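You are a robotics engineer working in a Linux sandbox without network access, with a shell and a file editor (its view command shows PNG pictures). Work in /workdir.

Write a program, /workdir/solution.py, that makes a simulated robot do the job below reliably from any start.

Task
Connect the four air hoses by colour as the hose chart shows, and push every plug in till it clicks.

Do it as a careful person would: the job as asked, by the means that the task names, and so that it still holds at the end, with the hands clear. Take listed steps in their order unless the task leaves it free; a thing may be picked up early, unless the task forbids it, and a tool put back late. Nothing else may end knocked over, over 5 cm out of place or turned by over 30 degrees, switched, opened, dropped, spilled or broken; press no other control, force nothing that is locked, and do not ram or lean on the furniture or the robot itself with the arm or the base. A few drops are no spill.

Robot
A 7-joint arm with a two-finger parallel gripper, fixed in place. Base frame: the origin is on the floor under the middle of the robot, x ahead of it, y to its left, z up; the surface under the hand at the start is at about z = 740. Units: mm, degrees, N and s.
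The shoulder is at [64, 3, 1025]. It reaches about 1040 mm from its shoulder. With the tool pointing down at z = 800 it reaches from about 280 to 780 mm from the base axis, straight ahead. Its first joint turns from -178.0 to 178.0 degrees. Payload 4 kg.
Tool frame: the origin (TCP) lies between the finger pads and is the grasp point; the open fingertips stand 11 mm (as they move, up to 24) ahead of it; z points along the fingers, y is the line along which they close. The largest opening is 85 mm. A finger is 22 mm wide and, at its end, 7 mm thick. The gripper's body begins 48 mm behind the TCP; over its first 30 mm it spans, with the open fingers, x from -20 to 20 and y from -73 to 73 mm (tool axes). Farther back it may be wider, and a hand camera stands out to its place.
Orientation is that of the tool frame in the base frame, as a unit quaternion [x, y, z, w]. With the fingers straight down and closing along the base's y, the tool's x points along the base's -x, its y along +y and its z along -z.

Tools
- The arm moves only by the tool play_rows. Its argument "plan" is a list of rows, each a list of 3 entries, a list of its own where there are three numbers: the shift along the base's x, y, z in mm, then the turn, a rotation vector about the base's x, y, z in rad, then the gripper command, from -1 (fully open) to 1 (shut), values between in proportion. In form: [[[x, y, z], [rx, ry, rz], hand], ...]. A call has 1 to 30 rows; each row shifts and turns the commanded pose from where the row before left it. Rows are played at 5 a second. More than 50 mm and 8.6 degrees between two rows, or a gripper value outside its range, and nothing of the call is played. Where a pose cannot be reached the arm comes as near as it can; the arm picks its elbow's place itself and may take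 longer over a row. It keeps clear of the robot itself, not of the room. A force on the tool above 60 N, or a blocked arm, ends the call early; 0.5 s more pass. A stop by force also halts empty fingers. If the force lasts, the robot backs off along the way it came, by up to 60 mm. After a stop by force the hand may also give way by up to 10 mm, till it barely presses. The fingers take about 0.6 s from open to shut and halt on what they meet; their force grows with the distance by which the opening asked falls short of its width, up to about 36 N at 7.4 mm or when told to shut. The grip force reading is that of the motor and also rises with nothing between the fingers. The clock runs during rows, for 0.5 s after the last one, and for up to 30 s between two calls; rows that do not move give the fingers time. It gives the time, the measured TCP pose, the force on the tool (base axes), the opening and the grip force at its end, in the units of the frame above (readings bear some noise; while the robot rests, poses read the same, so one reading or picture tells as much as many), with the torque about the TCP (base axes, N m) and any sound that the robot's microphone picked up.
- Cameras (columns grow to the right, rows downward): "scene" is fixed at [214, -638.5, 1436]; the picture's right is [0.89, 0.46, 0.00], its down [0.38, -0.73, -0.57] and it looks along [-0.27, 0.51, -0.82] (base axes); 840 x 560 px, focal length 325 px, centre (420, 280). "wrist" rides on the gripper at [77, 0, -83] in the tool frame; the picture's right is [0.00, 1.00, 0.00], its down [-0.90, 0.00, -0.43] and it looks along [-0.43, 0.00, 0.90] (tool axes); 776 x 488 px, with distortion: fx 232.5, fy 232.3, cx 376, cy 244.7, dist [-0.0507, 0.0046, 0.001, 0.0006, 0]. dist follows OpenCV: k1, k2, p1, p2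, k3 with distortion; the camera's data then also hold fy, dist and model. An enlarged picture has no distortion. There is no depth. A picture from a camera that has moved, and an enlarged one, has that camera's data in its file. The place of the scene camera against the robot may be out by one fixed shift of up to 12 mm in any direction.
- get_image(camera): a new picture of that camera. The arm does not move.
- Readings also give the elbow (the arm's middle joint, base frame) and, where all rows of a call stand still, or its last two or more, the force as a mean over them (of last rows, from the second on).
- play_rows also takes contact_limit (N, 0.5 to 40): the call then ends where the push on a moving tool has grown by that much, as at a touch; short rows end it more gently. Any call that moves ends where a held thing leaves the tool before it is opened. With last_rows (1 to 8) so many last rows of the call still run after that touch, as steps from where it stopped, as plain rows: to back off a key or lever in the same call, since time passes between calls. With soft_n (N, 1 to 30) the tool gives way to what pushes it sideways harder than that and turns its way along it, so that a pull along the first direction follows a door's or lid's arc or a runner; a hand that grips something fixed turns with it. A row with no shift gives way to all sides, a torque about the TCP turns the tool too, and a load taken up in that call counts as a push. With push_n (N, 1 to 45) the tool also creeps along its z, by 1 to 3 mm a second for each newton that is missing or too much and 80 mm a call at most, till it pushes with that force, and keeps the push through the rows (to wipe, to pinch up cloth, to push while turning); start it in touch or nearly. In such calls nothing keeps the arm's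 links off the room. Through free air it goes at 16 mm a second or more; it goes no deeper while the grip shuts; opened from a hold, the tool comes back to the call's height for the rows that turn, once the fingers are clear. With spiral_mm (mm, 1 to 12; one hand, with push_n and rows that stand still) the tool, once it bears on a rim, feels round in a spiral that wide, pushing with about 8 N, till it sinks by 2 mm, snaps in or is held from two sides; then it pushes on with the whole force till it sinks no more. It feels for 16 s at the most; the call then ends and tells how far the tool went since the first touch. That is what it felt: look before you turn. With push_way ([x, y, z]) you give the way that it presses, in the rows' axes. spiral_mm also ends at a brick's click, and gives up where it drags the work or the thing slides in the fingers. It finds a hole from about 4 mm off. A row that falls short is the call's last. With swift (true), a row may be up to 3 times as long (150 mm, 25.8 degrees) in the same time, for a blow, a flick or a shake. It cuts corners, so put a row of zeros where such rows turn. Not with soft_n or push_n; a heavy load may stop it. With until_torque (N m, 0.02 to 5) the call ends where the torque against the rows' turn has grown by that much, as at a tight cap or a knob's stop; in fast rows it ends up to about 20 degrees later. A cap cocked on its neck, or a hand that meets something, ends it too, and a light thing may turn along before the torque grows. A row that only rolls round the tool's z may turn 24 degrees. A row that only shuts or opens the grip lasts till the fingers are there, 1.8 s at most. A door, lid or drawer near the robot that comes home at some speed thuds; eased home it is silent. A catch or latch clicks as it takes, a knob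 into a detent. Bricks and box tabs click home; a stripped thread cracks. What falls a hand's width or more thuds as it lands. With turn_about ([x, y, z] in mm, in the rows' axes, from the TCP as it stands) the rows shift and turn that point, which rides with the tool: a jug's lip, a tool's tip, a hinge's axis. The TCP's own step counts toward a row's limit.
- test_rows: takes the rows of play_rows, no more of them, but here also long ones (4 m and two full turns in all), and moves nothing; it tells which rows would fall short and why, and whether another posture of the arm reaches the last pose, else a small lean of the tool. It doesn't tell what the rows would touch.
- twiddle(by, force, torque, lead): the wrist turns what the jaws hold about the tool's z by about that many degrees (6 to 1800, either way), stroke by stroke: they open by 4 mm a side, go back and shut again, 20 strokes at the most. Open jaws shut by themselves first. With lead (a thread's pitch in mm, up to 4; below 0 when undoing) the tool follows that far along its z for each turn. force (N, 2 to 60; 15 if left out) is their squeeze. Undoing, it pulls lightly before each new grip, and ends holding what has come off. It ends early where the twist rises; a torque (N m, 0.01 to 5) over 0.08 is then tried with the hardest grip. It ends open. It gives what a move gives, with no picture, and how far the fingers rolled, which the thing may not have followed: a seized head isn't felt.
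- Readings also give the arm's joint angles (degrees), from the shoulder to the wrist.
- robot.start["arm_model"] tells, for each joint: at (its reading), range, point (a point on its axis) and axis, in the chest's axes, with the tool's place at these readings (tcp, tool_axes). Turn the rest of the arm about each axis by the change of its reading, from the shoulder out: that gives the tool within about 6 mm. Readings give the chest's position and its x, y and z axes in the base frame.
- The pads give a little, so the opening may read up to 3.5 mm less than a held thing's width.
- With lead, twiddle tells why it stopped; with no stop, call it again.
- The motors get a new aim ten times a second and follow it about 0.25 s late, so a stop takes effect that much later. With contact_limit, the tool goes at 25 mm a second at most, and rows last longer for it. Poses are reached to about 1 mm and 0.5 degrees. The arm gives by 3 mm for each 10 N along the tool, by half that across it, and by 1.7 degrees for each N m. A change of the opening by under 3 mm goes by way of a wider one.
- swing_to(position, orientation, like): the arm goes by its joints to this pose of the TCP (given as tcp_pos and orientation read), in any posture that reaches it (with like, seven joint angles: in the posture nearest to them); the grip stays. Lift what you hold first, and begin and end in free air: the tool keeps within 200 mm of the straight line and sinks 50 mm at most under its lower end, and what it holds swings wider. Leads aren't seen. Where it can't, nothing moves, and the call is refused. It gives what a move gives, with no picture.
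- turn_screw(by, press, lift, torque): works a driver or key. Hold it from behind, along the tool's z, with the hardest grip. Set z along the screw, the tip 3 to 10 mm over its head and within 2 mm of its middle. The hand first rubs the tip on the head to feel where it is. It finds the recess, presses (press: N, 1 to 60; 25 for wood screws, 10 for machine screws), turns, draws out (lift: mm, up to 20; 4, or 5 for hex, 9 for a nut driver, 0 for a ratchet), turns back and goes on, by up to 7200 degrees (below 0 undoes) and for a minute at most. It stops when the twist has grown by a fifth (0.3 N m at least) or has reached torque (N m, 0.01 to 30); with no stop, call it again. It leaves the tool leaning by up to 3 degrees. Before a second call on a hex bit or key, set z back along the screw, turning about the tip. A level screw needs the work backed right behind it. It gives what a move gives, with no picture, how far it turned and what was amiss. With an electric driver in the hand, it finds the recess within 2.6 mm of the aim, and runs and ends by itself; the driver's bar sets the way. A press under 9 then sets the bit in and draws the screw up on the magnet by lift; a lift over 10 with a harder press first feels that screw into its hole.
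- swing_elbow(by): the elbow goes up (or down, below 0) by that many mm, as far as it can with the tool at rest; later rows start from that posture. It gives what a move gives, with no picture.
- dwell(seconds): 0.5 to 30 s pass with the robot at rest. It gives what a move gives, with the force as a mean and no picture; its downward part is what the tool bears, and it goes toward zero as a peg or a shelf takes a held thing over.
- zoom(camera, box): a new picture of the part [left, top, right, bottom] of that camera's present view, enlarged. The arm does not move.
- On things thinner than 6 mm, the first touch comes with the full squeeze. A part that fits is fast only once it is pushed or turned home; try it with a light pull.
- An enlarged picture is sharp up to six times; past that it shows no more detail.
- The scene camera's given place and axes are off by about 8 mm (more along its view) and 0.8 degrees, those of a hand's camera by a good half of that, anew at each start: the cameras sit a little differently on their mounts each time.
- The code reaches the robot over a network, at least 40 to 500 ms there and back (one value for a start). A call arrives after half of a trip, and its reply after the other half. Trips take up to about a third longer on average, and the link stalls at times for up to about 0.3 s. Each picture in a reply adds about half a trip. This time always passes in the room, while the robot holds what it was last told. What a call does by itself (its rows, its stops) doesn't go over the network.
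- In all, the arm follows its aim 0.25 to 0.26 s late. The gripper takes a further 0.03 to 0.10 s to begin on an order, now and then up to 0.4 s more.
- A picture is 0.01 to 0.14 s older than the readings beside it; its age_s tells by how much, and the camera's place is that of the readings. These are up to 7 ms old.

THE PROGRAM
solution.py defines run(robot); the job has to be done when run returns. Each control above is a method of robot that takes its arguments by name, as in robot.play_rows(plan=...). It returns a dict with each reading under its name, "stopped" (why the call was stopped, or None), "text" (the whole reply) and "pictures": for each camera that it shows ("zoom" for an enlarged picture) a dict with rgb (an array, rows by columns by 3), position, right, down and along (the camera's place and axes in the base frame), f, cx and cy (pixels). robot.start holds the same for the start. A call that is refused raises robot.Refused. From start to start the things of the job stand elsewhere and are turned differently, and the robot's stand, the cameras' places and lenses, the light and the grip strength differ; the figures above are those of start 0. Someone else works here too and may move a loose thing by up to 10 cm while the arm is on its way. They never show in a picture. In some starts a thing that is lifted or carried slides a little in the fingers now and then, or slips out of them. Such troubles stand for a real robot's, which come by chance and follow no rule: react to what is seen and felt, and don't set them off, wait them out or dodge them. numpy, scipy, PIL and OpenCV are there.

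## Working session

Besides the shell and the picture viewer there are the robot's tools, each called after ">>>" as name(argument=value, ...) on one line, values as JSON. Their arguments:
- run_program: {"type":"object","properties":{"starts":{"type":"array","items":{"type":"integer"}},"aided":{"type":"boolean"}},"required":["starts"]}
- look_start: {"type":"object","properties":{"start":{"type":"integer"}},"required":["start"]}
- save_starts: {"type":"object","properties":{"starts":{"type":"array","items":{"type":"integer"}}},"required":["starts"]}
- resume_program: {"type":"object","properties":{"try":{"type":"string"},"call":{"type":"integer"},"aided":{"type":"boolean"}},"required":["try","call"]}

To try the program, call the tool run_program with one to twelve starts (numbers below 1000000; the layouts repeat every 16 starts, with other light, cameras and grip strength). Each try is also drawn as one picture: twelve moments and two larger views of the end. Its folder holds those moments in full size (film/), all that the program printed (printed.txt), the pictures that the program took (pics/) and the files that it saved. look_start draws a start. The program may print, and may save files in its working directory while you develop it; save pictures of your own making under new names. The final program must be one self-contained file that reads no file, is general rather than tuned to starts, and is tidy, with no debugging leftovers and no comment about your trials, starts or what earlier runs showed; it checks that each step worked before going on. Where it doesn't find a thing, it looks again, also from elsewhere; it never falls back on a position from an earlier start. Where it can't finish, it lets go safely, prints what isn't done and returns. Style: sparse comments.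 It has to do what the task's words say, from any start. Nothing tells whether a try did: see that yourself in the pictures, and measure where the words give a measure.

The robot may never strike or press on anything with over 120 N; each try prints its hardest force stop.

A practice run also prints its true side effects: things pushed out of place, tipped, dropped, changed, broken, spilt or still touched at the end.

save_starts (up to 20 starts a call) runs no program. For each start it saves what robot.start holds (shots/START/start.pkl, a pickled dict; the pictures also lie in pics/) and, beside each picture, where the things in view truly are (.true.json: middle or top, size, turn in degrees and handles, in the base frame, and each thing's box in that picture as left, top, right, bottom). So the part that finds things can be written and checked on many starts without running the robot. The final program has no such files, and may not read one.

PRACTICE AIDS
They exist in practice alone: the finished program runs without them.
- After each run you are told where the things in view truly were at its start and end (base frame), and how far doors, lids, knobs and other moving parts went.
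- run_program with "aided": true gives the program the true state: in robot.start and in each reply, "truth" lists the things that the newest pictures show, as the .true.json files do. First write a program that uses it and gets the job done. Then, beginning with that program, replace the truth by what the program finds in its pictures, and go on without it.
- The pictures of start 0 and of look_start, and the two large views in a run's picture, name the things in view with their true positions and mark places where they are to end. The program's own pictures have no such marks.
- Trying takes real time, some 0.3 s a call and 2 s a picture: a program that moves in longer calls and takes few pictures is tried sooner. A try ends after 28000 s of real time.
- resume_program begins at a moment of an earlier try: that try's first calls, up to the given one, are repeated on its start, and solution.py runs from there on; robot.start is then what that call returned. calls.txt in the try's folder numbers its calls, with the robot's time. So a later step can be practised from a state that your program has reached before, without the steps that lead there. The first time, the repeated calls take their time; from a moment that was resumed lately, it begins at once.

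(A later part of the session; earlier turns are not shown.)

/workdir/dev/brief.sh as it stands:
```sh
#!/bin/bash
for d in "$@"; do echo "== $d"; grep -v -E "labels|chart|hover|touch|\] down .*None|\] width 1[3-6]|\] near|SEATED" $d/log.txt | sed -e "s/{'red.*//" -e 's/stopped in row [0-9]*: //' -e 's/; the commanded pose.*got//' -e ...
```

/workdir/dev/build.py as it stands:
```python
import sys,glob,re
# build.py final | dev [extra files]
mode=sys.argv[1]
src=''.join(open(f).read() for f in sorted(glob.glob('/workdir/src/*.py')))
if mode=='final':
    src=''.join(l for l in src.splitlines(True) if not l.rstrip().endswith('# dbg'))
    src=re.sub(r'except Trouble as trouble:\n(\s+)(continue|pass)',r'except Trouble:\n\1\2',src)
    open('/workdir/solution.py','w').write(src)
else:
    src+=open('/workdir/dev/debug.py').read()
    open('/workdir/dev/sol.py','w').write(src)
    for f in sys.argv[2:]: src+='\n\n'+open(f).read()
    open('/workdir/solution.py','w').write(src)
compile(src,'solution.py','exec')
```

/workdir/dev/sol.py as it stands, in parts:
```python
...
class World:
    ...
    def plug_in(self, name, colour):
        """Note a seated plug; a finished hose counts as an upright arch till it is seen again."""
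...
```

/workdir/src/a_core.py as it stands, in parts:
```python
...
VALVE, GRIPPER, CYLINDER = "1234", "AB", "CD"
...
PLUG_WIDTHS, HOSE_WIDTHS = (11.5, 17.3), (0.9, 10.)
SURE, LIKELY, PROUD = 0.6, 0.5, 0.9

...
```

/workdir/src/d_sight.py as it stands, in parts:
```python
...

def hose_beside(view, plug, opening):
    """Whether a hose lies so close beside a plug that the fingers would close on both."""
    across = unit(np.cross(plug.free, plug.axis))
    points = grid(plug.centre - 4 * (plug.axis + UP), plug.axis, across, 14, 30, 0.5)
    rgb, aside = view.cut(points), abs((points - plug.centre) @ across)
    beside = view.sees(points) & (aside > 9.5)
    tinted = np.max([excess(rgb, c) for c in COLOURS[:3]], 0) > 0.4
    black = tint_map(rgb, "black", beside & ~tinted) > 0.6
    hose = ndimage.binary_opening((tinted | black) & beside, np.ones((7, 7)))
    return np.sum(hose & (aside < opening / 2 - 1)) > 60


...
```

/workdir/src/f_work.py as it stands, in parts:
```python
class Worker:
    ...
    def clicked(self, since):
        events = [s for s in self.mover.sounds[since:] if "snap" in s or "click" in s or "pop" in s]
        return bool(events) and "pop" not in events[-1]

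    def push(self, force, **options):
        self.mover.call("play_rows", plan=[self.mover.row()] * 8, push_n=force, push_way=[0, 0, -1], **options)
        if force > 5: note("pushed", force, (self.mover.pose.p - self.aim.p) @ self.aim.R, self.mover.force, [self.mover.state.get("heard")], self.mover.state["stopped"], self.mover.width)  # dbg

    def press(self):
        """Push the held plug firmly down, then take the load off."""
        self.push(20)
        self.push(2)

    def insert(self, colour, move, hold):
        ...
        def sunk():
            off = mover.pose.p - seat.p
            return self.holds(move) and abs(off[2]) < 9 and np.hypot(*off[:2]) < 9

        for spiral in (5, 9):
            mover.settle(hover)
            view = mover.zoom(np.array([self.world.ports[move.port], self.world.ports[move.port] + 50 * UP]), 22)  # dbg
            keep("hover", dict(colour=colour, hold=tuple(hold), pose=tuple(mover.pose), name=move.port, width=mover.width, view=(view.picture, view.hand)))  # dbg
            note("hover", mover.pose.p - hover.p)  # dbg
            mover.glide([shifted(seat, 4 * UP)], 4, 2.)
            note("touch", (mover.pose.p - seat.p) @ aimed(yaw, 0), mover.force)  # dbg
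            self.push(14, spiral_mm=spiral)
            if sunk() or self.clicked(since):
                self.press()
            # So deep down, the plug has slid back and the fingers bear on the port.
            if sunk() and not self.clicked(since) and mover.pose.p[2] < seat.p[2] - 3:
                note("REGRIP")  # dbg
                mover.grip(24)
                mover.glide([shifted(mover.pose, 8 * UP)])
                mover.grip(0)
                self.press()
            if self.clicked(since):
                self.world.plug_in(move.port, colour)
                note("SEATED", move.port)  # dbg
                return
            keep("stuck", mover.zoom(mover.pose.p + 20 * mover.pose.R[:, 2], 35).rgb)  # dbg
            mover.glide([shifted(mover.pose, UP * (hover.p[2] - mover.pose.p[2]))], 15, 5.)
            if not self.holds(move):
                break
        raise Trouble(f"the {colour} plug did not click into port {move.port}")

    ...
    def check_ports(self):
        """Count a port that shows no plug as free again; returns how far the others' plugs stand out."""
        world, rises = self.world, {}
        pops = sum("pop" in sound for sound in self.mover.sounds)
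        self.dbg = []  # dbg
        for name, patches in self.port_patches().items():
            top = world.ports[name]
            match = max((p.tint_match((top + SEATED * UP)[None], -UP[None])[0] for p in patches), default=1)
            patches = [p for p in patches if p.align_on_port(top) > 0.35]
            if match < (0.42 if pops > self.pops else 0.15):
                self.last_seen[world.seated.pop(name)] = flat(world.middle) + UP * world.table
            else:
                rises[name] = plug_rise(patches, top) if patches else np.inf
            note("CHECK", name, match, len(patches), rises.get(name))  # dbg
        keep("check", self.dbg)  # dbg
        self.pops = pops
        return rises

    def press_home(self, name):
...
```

```bash
cd /workdir; grep -h CHECK runs/023_start29/log.txt runs/023_start31/log.txt | awk '{printf "%s:%s ",$3,$6} END{print ""}'; for s in 16 17 19 30; do grep -h CHECK runs/023_start$s/log.txt | awk '{printf "%s:%s ",$3,$6} END{print ""}'; done; python3 dev/brief.py runs/023_start17; python3 - <<'E'
import pickle,glob
f=sorted(glob.glob('/workdir/runs/022_start9/truth*.pkl'),key=lambda f:int(f.split('truth')[-1][:-4]))[-1]
for o in pickle.load(open(f,'rb')): print(o)
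E
```

```text
2:-0.17 A:-0.05 3:-0.28 D:0.11 1:0.04 4:0.8 C:0.39 B:0.45 2:0.31 A:-0.02 3:-0.35 D:-0.03 1:-0.16 4:0.04 C:0.22 B:0.09 
2:-0.3 A:0.32 3:0.02 D:-0.22 1:-0.65 4:-0.41 C:0.27 B:0.08 
2:0.06 A:0.81 3:0.3 D:0.15 1:-0.21 4:-0.03 C:0.37 B:0.28 
2:-0.26 A:0.9 3:-0.23 D:0.32 1:-0.36 4:-0.36 C:0.25 B:0.54 
2:-0.41 A:0.26 3:-0.47 D:0.07 1:-0.32 4:-0.31 C:-0.03 B:0.05 
== runs/023_start17
[46] P blue - 1.07 0/1 lead 38.0 from (-106,-113,7|-17) to (-287,-93,17|-15) ~2 ~4 ~3 ! blue end was held up on its way
[85] P blue - 3.83 30/1 from (-56,-81,7|-17|0.79) to (-181,-60,17|-15)
[125] P red 2 4.31 45/1 from (-143,-153,7|31|0.78) to (60,0,91|175) OK
[159] P red - 7.41 0/1 from (-151,-124,7|155|0.64) to (-181,-20,17|165)
[165] down [ 0.18 -0.92 11.85]  ! fingers met something beside the plug
[181] P red - 1.45 0/1 lead 38.0 from (-116,-140,7|154) to (-155,-26,17|165)
[208] P red A 1.56 55/1 from (-190,-13,7|149|0.68) to (-34,-160,91|-135) OK
[244] P green - 15.63 25/1 lead 242.0 from (380,31,7|93) to (316,-104,17|75) ! fingers did not close on the green end alone
[267] P green - 2.87 0/1 from (224,-90,7|-148|0.74) to (359,-220,17|105)
[296] P green 3 11.6 22/1 from (353,-217,7|164|0.76) to (120,1,91|-35) OK
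[343] P green - 5.58 25/1 lead 38.0 from (154,-78,7|41) to (333,13,17|15)
[371] P green D 9.97 55/1 from (371,25,7|19|0.74) to (211,-159,90|-65) OK
[409] P blue 1 2.67 55/1 from (-142,-104,7|3|0.80) to (0,0,90|-175) OK
[470] P black - 3.28 -25/1 lead 77.0 from (360,-114,7|155) to (398,-257,17|135)
[502] P black 4 2.34 55/1 from (332,-147,7|93|0.70) to (180,1,90|-35) OK
[539] P blue C 7.2 22/-1 from (-136,-51,7|-142|0.75) to (151,-159,91|-75)
[548] stopped the held thing left the tool [ 0.5 -0.2 0.5] 0.2 ! blue end slipped in the fingers
[578] P blue - 6.31 30/1 from (-143,-78,7|-141|0.65) to (-181,-180,17|-135)
[604] P blue - 3.04 0/1 from (-157,-156,7|-124|0.80) to (-221,-100,17|-165)
[632] P blue C 9.48 55/1 from (-222,-99,7|-155|0.70) to (151,-159,91|-95) OK
[672] P black B 2.88 45/1 from (328,-168,13|10,-21|0.69) to (26,-160,90|-55) OK
[724] CHECK 2:0.06/3 A:0.81/2 3:0.3/3 D:0.15/3 1:-0.21/3 4:-0.03/2 C:0.37/3 B:0.28/3
{'name': 'blue air hose', 'centre': [428.0, -424.0, 849.0], 'corners': [[321.0, -364.0, 833.0], [414.0, -492.0, 855.0], [450.0, -488.0, 860.0], [541.0, -371.0, 833.0]], 'top_z': 860.0}
{'name': 'blue hose plug', 'centre': [540.0, -371.0, 807.0], 'size': [14.0, 16.0, 46.0], 'yaw': 75.0, 'tilt': 1, 'foot_top_z': [784.0, 830.0]}
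{'name': 'blue hose plug', 'centre': [321.0, -364.0, 807.0], 'size': [14.0, 16.0, 46.0], 'yaw': 69.0, 'tilt': 0, 'foot_top_z': [784.0, 830.0]}
{'name': 'red air hose', 'centre': [507.0, -316.0, 805.0], 'corners': [[452.0, -233.0, 828.0], [498.0, -414.0, 833.0], [525.0, -383.0, 833.0], [452.0, -233.0, 828.0]], 'top_z': 853.0}
{'name': 'red hose plug', 'centre': [452.0, -233.0, 807.0], 'size': [14.0, 16.0, 46.0], 'yaw': -30.0, 'tilt': 0, 'foot_top_z': [784.0, 830.0]}
{'name': 'red hose plug', 'centre': [498.0, -413.0, 807.0], 'size': [14.0, 16.0, 46.0], 'yaw': 164.0, 'tilt': 1, 'foot_top_z': [784.0, 830.0]}
{'name': 'green air hose', 'centre': [367.0, -489.0, 822.0], 'corners': [[278.0, -406.0, 828.0], [338.0, -528.0, 783.0], [387.0, -547.0, 801.0], [455.0, -455.0, 828.0]], 'top_z': 852.0}
{'name': 'green hose plug', 'centre': [279.0, -406.0, 807.0], 'size': [14.0, 16.0, 46.0], 'yaw': 22.0, 'tilt': 0, 'foot_top_z': [784.0, 830.0]}
{'name': 'green hose plug', 'centre': [455.0, -455.0, 807.0], 'size': [14.0, 16.0, 46.0], 'yaw': -48.0, 'tilt': 1, 'foot_top_z': [784.0, 830.0]}
{'name': 'black air hose', 'centre': [426.0, -382.0, 824.0], 'corners': [[409.0, -274.0, 838.0], [413.0, -498.0, 833.0], [413.0, -498.0, 828.0], [439.0, -290.0, 832.0]], 'top_z': 851.0}
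{'name': 'black hose plug', 'centre': [413.0, -498.0, 807.0], 'size': [14.0, 16.0, 46.0], 'yaw': 14.0, 'tilt': 1, 'foot_top_z': [784.0, 830.0]}
{'name': 'black hose plug', 'centre': [409.0, -275.0, 807.0], 'size': [14.0, 16.0, 46.0], 'yaw': -39.0, 'tilt': 0, 'foot_top_z': [784.0, 830.0]}
```

View /workdir/runs/023_start29/film.png

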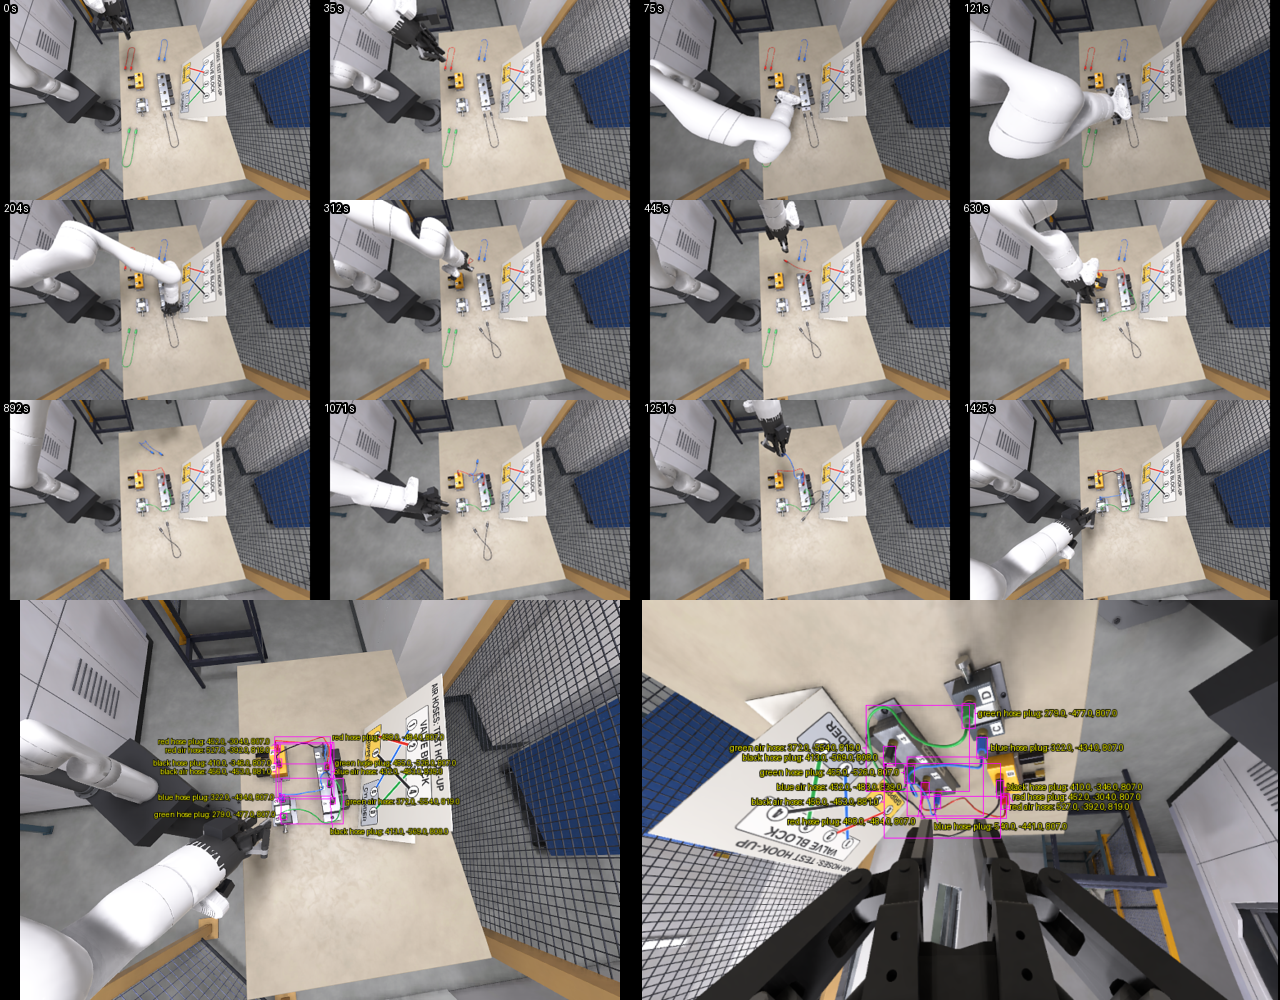

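```bash
cd /workdir && python3 - <<'E'
def sub(p,pairs):
    s=open(p).read()
    for a,b in pairs:
        assert s.count(a)==1,(p,a,s.count(a))
        s=s.replace(a,b)
    open(p,'w').write(s)
sub('src/a_core.py',[("0.6, 0.5, 0.9","0.6, 0.5, 0.45")])
sub('src/d_sight.py',[('''def hose_beside(''','''def levelled(rises):
    """The rises without the small error that the ports of one row share."""
    out = {}
    for row in (VALVE, GRIPPER + CYLINDER):
        own = {name: rises[name] for name in row if name in rises}
        shared = np.clip(np.median(list(own.values()) or [0]), -0.35, 0.35)
        out.update({name: rise - shared for name, rise in own.items()})
    return out


def hose_beside(''')])
sub('src/f_work.py',[("""        self.pops = pops
        return rises
""","""        self.pops = pops
        return levelled(rises)
""")])
E
python3 dev/build.py dev; for s in 16 19 29 30 31; do python3 dev/brief.py runs/023_start$s; done
```

```text
== runs/023_start16
[54] P blue - 0.43 0/1 from (-116,-99,7|23|0.72) to (-302,-221,17|15)
[97] P red 2 1.31 55/1 from (-172,-163,7|9|0.78) to (60,-0,91|-55) OK
[134] P red A 6.65 10/-1 from (-113,-171,7|-114|0.73) to (-36,-160,90|-135) OK
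[173] P green 3 3.59 35/-1 from (340,-186,7|-143|0.69) to (120,-1,91|-55) OK
[206] P green D 3.96 10/-1 from (301,-126,7|-58|0.77) to (209,-161,90|-35) OK
[243] P blue 1 3.9 55/1 from (-135,-59,7|11|0.72) to (0,0,90|-85) OK
[284] P black 4 2.93 22/-1 from (365,-88,7|-155|0.66) to (180,-1,90|-15) OK
[317] P blue C 4.4 45/1 from (-192,-97,7|-116|0.77) to (149,-161,90|-165) OK
[349] P black B 8.99 45/1 from (330,-59,7|-38|0.70) to (24,-160,91|-25) OK
[402] CHECK 2:-0.3/3 A:0.32/2 3:0.02/3 D:-0.22/3 1:-0.65/2 4:-0.41/3 C:0.27/3 B:0.08/3
== runs/023_start19
[77] P black - 1.0 0/1 from (272,-174,7|146|0.66) to (358,-221,17|134)
[108] P black - 1.02 0/1 from (248,-212,7|135|0.70) to (318,-221,17|134)
[134] P red - 0.51 0/1 from (-132,-142,7|-4|0.79) to (-182,-221,17|14)
[162] P red 2 1.15 55/1 from (-129,-97,7|6|0.81) to (60,-1,91|-56) OK
[195] P red A 5.28 10/-1 from (-121,-158,7|-117|0.81) to (-36,-160,90|-156) OK
[231] P green 3 4.12 22/1 from (384,-154,7|153|0.78) to (120,-1,91|-26) OK
[269] P green D 1.82 55/1 from (315,-140,10|19,-17|0.75) to (208,-162,90|-66) OK
[304] P blue - 0.64 0/1 from (-136,23,7|-19|0.81) to (-182,-61,17|14)
[332] P blue 1 5.38 22/-1 from (-171,-59,7|-28|0.72) to (0,0,91|-166) OK
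[371] P black 4 4.17 45/-1 from (352,-198,7|112|0.69) to (180,-2,90|-96) OK
[408] P blue C 7.2 10/-1 from (-119,-15,7|-136|0.79) to (148,-161,91|-76) OK
[445] P black - 0.75 0/1 from (286,-189,7|-82|0.66) to (358,-221,17|-46)
[474] P black B 5.37 35/1 from (354,-208,7|-70|0.71) to (24,-160,90|-56) OK
[527] CHECK 2:-0.26/3 A:0.9/2 3:-0.23/3 D:0.32/3 1:-0.36/3 4:-0.36/2 C:0.25/3 B:0.54/3
== runs/023_start29
[94] P black - 7.95 -25/1 from (265,24,7|-176|0.66) to (359,-59,17|-165)
[135] P red 2 1.39 55/1 from (-128,-222,7|-11|0.74) to (60,0,91|-55) OK
[170] P red - 3.82 -25/1 from (-92,-192,7|-109|0.76) to (-181,-99,17|-165)
[196] P red A 3.99 22/1 from (-176,-100,7|-130|0.75) to (-34,-160,90|-135) OK
[235] P green 3 2.37 45/-1 from (343,-219,7|165|0.74) to (120,1,90|-85) OK
[268] P green - 1.97 0/1 lead 62.0 from (252,-103,7|-74) to (318,-128,17|-15)
[298] P green D 3.31 45/1 from (358,-145,9|-51,1|0.73) to (211,-159,90|-55) OK
[331] P blue - 7.7 25/1 lead 242.0 from (-376,72,7|96) to (-306,-103,17|75)
[365] P blue 1 3.39 45/-1 from (-252,-44,7|44|0.78) to (0,0,91|-105) OK
[421] P black - 2.26 0/1 from (355,-60,7|-153|0.70) to (359,-99,17|165)
[468] P black 4 6.27 10/-1 from (357,-96,7|-154|0.68) to (180,1,90|-25) OK
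[505] P blue C 6.13 45/1 from (-159,-12,7|165|0.77) to (151,-159,91|-145) OK
[540] P black B 8.0 10/-1 from (289,-34,7|-51|0.63) to (26,-160,90|-55) OK
[594] CHECK 2:-0.17/3 A:-0.05/3 3:-0.28/3 D:0.11/3 1:0.04/3 4:0.8/2 C:0.39/3 B:0.45/3
== runs/023_start30
[48] P blue - 7.99 -25/-1 from (-105,67,7|-35|0.63) to (-182,-21,17|-45)
[75] P black - 1.38 -25/1 from (291,-63,7|-159|0.61) to (358,-21,17|-165)
[107] P red 2 4.98 22/1 from (-217,-169,7|-38|0.79) to (60,-1,91|-165) OK
[146] P red A 1.73 45/1 from (-107,-200,11|175,-18|0.76) to (-36,-160,91|-125) OK
[180] P green 3 3.12 55/1 from (312,-246,7|155|0.79) to (120,-1,90|-25) OK
[216] P green D 3.37 10/-1 from (269,-207,11|-3,-17|0.74) to (208,-162,91|-65) OK
[260] P blue - 12.51 -25/1 from (-131,30,7|-28|0.70) to (-182,59,17|-45)
[295] P blue - 15.08 -25/1 from (-180,59,7|-35|0.75) to (-142,19,17|-105)
[325] P blue - 4.43 -25/1 from (-142,18,7|-52|0.76) to (-142,-61,17|15)
[354] P blue 1 10.62 10/-1 from (-187,-130,7|-57|0.67) to (0,0,91|-155) OK
[395] P black - 7.41 0/1 from (306,-104,7|-164|0.68) to (358,-221,17|-165)
[429] P black 4 3.34 22/-1 from (356,-220,7|-154|0.70) to (180,-1,90|-35) OK
[468] P blue - 7.5 0/1 from (-122,-69,7|-124|0.71) to (-182,-181,17|-135)
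[502] P blue C 12.57 35/-1 from (-182,-176,7|-118|0.73) to (148,-161,90|-85) OK
[538] P black B 3.98 55/1 from (341,80,7|50|0.68) to (24,-160,91|-75) OK
[595] CHECK 2:-0.41/3 A:0.26/3 3:-0.47/3 D:0.07/3 1:-0.32/2 4:-0.31/2 C:-0.03/3 B:0.05/3
== runs/023_start31
[59] P black - 7.48 -25/-1 lead 242.0 from (471,-36,7|-88) to (522,-224,17|165)
[92] P red - 0.4 0/1 from (-122,-200,7|11|0.77) to (-181,-140,17|15)
[137] P red 2 2.31 55/1 from (-114,-243,9|6,-9|0.51) to (60,0,91|175) OK
[173] P red A 1.77 45/1 from (-107,-192,11|171,-17|0.76) to (-35,-160,90|-135) OK
[212] P green - 2.45 0/1 from (273,-170,7|-172|0.71) to (359,-180,17|135)
[221] TROUBLE a hose lies right beside the green plug
[234] P green - 1.4 0/1 lead 38.0 from (310,-165,7|-172) to (377,-199,17|135)
[262] P green - 5.86 30/1 from (261,-131,7|-173|0.77) to (359,-100,17|135)
[295] P green 3 3.63 35/1 from (314,-184,7|-171|0.66) to (120,0,90|-15) OK
[333] P green D 6.06 10/-1 from (281,-73,7|-12|0.76) to (210,-160,91|-45) OK
[370] P blue 1 5.68 10/-1 from (-141,-64,7|-32|0.73) to (0,0,90|-155) OK
[410] P black 4 9.39 10/-1 from (406,-170,7|173|0.74) to (180,0,90|-35) OK
[449] P blue C 6.66 10/-1 from (-90,-25,7|-126|0.74) to (150,-160,91|-75) OK
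[490] P black - 4.98 25/1 lead 132.0 from (320,29,7|-0) to (349,-3,17|15)
[521] P black B 10.36 55/1 from (472,24,7|6|0.66) to (25,-160,91|-55) OK
[577] CHECK 2:0.31/3 A:-0.02/3 3:-0.35/3 D:-0.03/3 1:-0.16/3 4:0.04/2 C:0.22/3 B:0.09/3
```

```bash
cd /workdir && for s in 29 31 16; do echo == $s; grep -E 'pushed|SEATED|REGRIP|touch' runs/023_start$s/log.txt | sed 's/it sank and bears again, or is held from two sides/SANK/; s/stopped in row [0-9]*: //' | cut -c1-150; done
```

```text
== 29
[153] touch [-0.03  0.24 -6.65] [-0.1  0.   0. ]
[154] pushed 14 [ 1.02 -0.15  2.05] [ 0.1 -0.1  1.1] ['snap'] SANK; the commanded pose is now the measured one 16.2
[155] pushed 20 [ 0.31 -0.13  2.85] [-4.   4.2 20.1] [None] None 16.2
[156] SEATED 2
[216] touch [ -0.47   0.91 -12.84] [ 0.  -0.6  1.4]
[217] pushed 14 [1.53 2.11 0.16] [-0.2 -0.4  0.2] ['snap'] SANK; the commanded pose is now the measured one 15.8
[218] pushed 20 [1.23 2.61 0.96] [-2.1  3.4 18.8] [None] None 15.8
[219] SEATED A
[253] touch [ 0.36 -0.09 -8.2 ] [-1.8  1.3 -2.5]
[254] pushed 14 [1.54 0.22 0.7 ] [-0.5  1.2 -0.5] ['snap'] SANK; the commanded pose is now the measured one 15.9
[255] pushed 20 [1.54 0.22 1.1 ] [-5.1  4.1 20.3] [None] None 15.9
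[256] SEATED 3
[312] touch [  0.38  -1.14 -10.76] [-0.3 -0.3  0.5]
[313] pushed 14 [4.94 3.44 3.44] [ 1.4 -1.  -0.1] ['snap'] SANK; the commanded pose is now the measured one 16.1
[314] pushed 20 [3.92 3.42 4.44] [-1.1  0.6 20.2] [None] None 16.1
[315] SEATED D
[385] touch [ 0.13  0.31 -7.64] [ 2.7  0.8 -1.8]
[386] pushed 14 [1.33 1.24 0.76] [ 1.5 -0.3  0.1] ['snap'] SANK; the commanded pose is now the measured one 15.7
[387] pushed 20 [0.78 1.38 1.46] [-5.   5.8 20.4] [None] None 15.7
[388] SEATED 1
[486] touch [  1.02   0.26 -10.6 ] [-1.4  0.3  0.9]
[487] pushed 14 [3.79 0.84 1.3 ] [ 0.5 -0.4 -2.7] ['snap'] SANK; the commanded pose is now the measured one 14.3
[488] pushed 20 [4.4  0.64 2.2 ] [-3.2  6.  20.1] [None] None 14.3
[489] SEATED 4
[525] touch [  0.01   0.06 -12.74] [-0.4  0.1  0.9]
[526] pushed 14 [ 5.69  2.92 -4.54] [-0.6 -0.9 -0.3] [None] SANK; the commanded pose is now the measured one 15.9
[527] pushed 20 [4.8  2.47 0.36] [-2.4  4.9 18. ] ['snap'] None 15.9
[528] SEATED C
[559] touch [-0.22 -1.31 -9.87] [ 0.7 -0.2  0.2]
[560] pushed 14 [-0.51  1.68  2.73] [-0.2 -0.8  0.4] ['snap'] SANK; the commanded pose is now the measured one 16.1
[561] pushed 20 [-0.1   1.71  3.13] [-5.   1.4 19.1] [None] None 16.1
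[562] SEATED B
== 31
[155] touch [ -0.83  -0.62 -10.25] [-0.7 -0.6  0.2]
[156] pushed 14 [ 4.06  0.09 -2.75] [-8.7  3.8  9.5] [None] None 15.8
[157] pushed 20 [3.97 0.66 1.05] [-10.2   6.8  20.8] ['snap'] None 15.8
[158] SEATED 2
[191] touch [-0.18  0.55 -7.22] [ 0.7 -0.6 -1.9]
[192] pushed 14 [1.02 0.85 1.68] [-0.2  0.1  0.4] ['snap'] SANK; the commanded pose is now the measured one 16.1
[193] pushed 20 [1.22 0.75 2.28] [-3.7  2.6 19.8] [None] None 16.1
[194] SEATED A
[314] touch [-0.37  0.32 -6.74] [ 0.9 -0.1 -3. ]
[315] pushed 14 [0.54 1.54 0.46] [-0.4 -0.6 -0.7] ['snap'] SANK; the commanded pose is now the measured one 16.1
[316] pushed 20 [0.9  0.71 2.46] [-3.1  3.3 19.7] [None] None 16.1
[317] SEATED 3
[350] touch [ 0.71  0.83 -8.53] [-0.1  0.  -0.3]
[351] pushed 14 [1.61 0.83 2.27] [0.1 0.1 1.3] ['snap'] SANK; the commanded pose is now the measured one 16.1
[352] pushed 20 [1.91 0.83 2.67] [-2.8  1.9 19.5] [None] None 16.1
[353] SEATED D
[388] touch [-0.28 -0.39 -5.46] [ 1.  -1.4 -3.1]
[389] pushed 14 [ 0.41 -0.53  1.44] [ 0.5 -0.4 -2.3] ['snap'] SANK; the commanded pose is now the measured one 16.1
[390] pushed 20 [ 0.83 -0.26  1.94] [-5.1  5.5 20. ] [None] None 16.1
[391] SEATED 1
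[429] touch [ 0.49  0.54 -5.51] [ 0.5  0.7 -0.2]
[430] pushed 14 [1.87 0.18 3.79] [-0.1 -0.2  1.1] ['snap'] SANK; the commanded pose is now the measured one 16.3
[431] pushed 20 [2.18 0.13 4.19] [-3.3  5.  19.9] [None] None 16.3
[432] SEATED 4
[468] touch [ -0.27   0.16 -10.61] [1.2 0.8 0.7]
[469] pushed 14 [5.81 1.5  2.79] [0. 0. 1.] ['snap'] SANK; the commanded pose is now the measured one 14.0
[470] pushed 20 [6.26 1.48 3.29] [-3.5  1.7 19.8] [None] None 14.0
[471] SEATED C
[541] touch [-0.49  0.7  -7.6 ] [ 0.1 -0.3 -1.2]
[542] pushed 14 [2.38 0.29 1.5 ] [ 0.8  0.5 -0.5] ['snap'] SANK; the commanded pose is now the measured one 14.9
[543] pushed 20 [0.95 0.24 3.3 ] [-1.9  4.2 19.8] [None] None 14.0
[544] SEATED B
== 16
[115] touch [ -0.37  -0.31 -10.22] [ 0.2 -0.4  0.4]
[116] pushed 14 [-1.04  1.03  0.98] [ 0.2 -1.5 -4.7] ['snap'] SANK; the commanded pose is now the measured one 16.1
[117] pushed 20 [-0.55  0.94  2.68] [-7.6  5.4 18.6] [None] None 15.6
[118] SEATED 2
[151] touch [-0.07  0.05 -9.33] [0.  0.3 0.1]
[152] pushed 14 [ 2.23 -0.25  2.67] [0.4 0.  0.8] ['snap'] SANK; the commanded pose is now the measured one 16.0
[153] pushed 20 [ 2.63 -0.25  3.07] [-2.1  2.  18.7] [None] None 16.0
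[154] SEATED A
[189] touch [ -0.05   1.48 -11.31] [ 1.6 -0.1 -0.8]
[190] pushed 14 [-0.91  2.95 -0.01] [-0.4 -0.6  0.3] ['snap'] SANK; the commanded pose is now the measured one 16.1
[191] pushed 20 [-0.9   2.44  0.69] [-3.7  2.9 19.1] [None] None 16.1
[192] SEATED 3
[223] touch [ 0.72 -0.51 -8.12] [-0.6  0.  -0.3]
[224] pushed 14 [ 2.79 -0.15  3.58] [-0.3 -1.2  0.6] ['snap'] SANK; the commanded pose is now the measured one 14.3
[225] pushed 20 [ 3.2  -0.17  3.98] [-2.7  0.6 19.2] [None] None 14.3
[226] SEATED D
[261] touch [ 0.73  1.67 -6.45] [ 0.6 -0.1  1. ]
[262] pushed 14 [2.82 0.43 1.55] [ 1.1  0.4 -0.4] ['snap'] SANK; the commanded pose is now the measured one 15.9
[263] pushed 20 [1.79 0.91 2.95] [-3.2  2.4 19.8] [None] None 15.9
[264] SEATED 1
[301] touch [-0.68 -0.14 -7.2 ] [ 1.   0.8 -0.4]
[302] pushed 14 [ 0.51 -0.61  2.1 ] [ 0.3  0.4 -0.6] ['snap'] SANK; the commanded pose is now the measured one 16.1
[303] pushed 20 [ 0.87 -0.63  2.6 ] [-3.5  3.6 19.7] [None] None 16.1
[304] SEATED 4
[334] touch [-0.69 -0.09 -7.59] [-0.3  0.1 -3.4]
[335] pushed 14 [0.25 0.53 0.61] [-0.4  0.   0.1] ['snap'] SANK; the commanded pose is now the measured one 14.1
[336] pushed 20 [0.74 0.59 1.11] [-0.6  3.8 20.3] [None] None 14.1
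[337] SEATED C
[366] touch [-0.74  1.02 -9.72] [-0.3  3.  -0.8]
[367] pushed 14 [1.01 1.76 2.18] [0.4 0.4 0.2] ['snap'] SANK; the commanded pose is now the measured one 16.1
[368] pushed 20 [1.1  1.8  2.58] [-2.9  0.2 20.1] [None] None 16.1
[369] SEATED B
```

```bash
cd /workdir && python3 - <<'E'
def sub(p,pairs):
    s=open(p).read()
    for a,b in pairs:
        assert s.count(a)==1,(p,a,s.count(a))
        s=s.replace(a,b)
    open(p,'w').write(s)
sub('src/f_work.py',[
('''    def press(self):
        """Push the held plug firmly down, then take the load off."""
        self.push(20)
''','''    def press(self, force=20):
        """Push the held plug firmly down, then take the load off."""
        self.push(force)
'''),
("""            if sunk() or self.clicked(since):
                self.press()
""","""            smoothly = self.clicked(since)
            if sunk() or smoothly:
                self.press()
"""),
("""            if self.clicked(since):
                self.world.plug_in(move.port, colour)
""","""            if self.clicked(since):
                if not smoothly:
                    self.press(25)
                self.world.plug_in(move.port, colour)
"""),
])
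E
python3 dev/build.py dev
```

```text
(no output)
```

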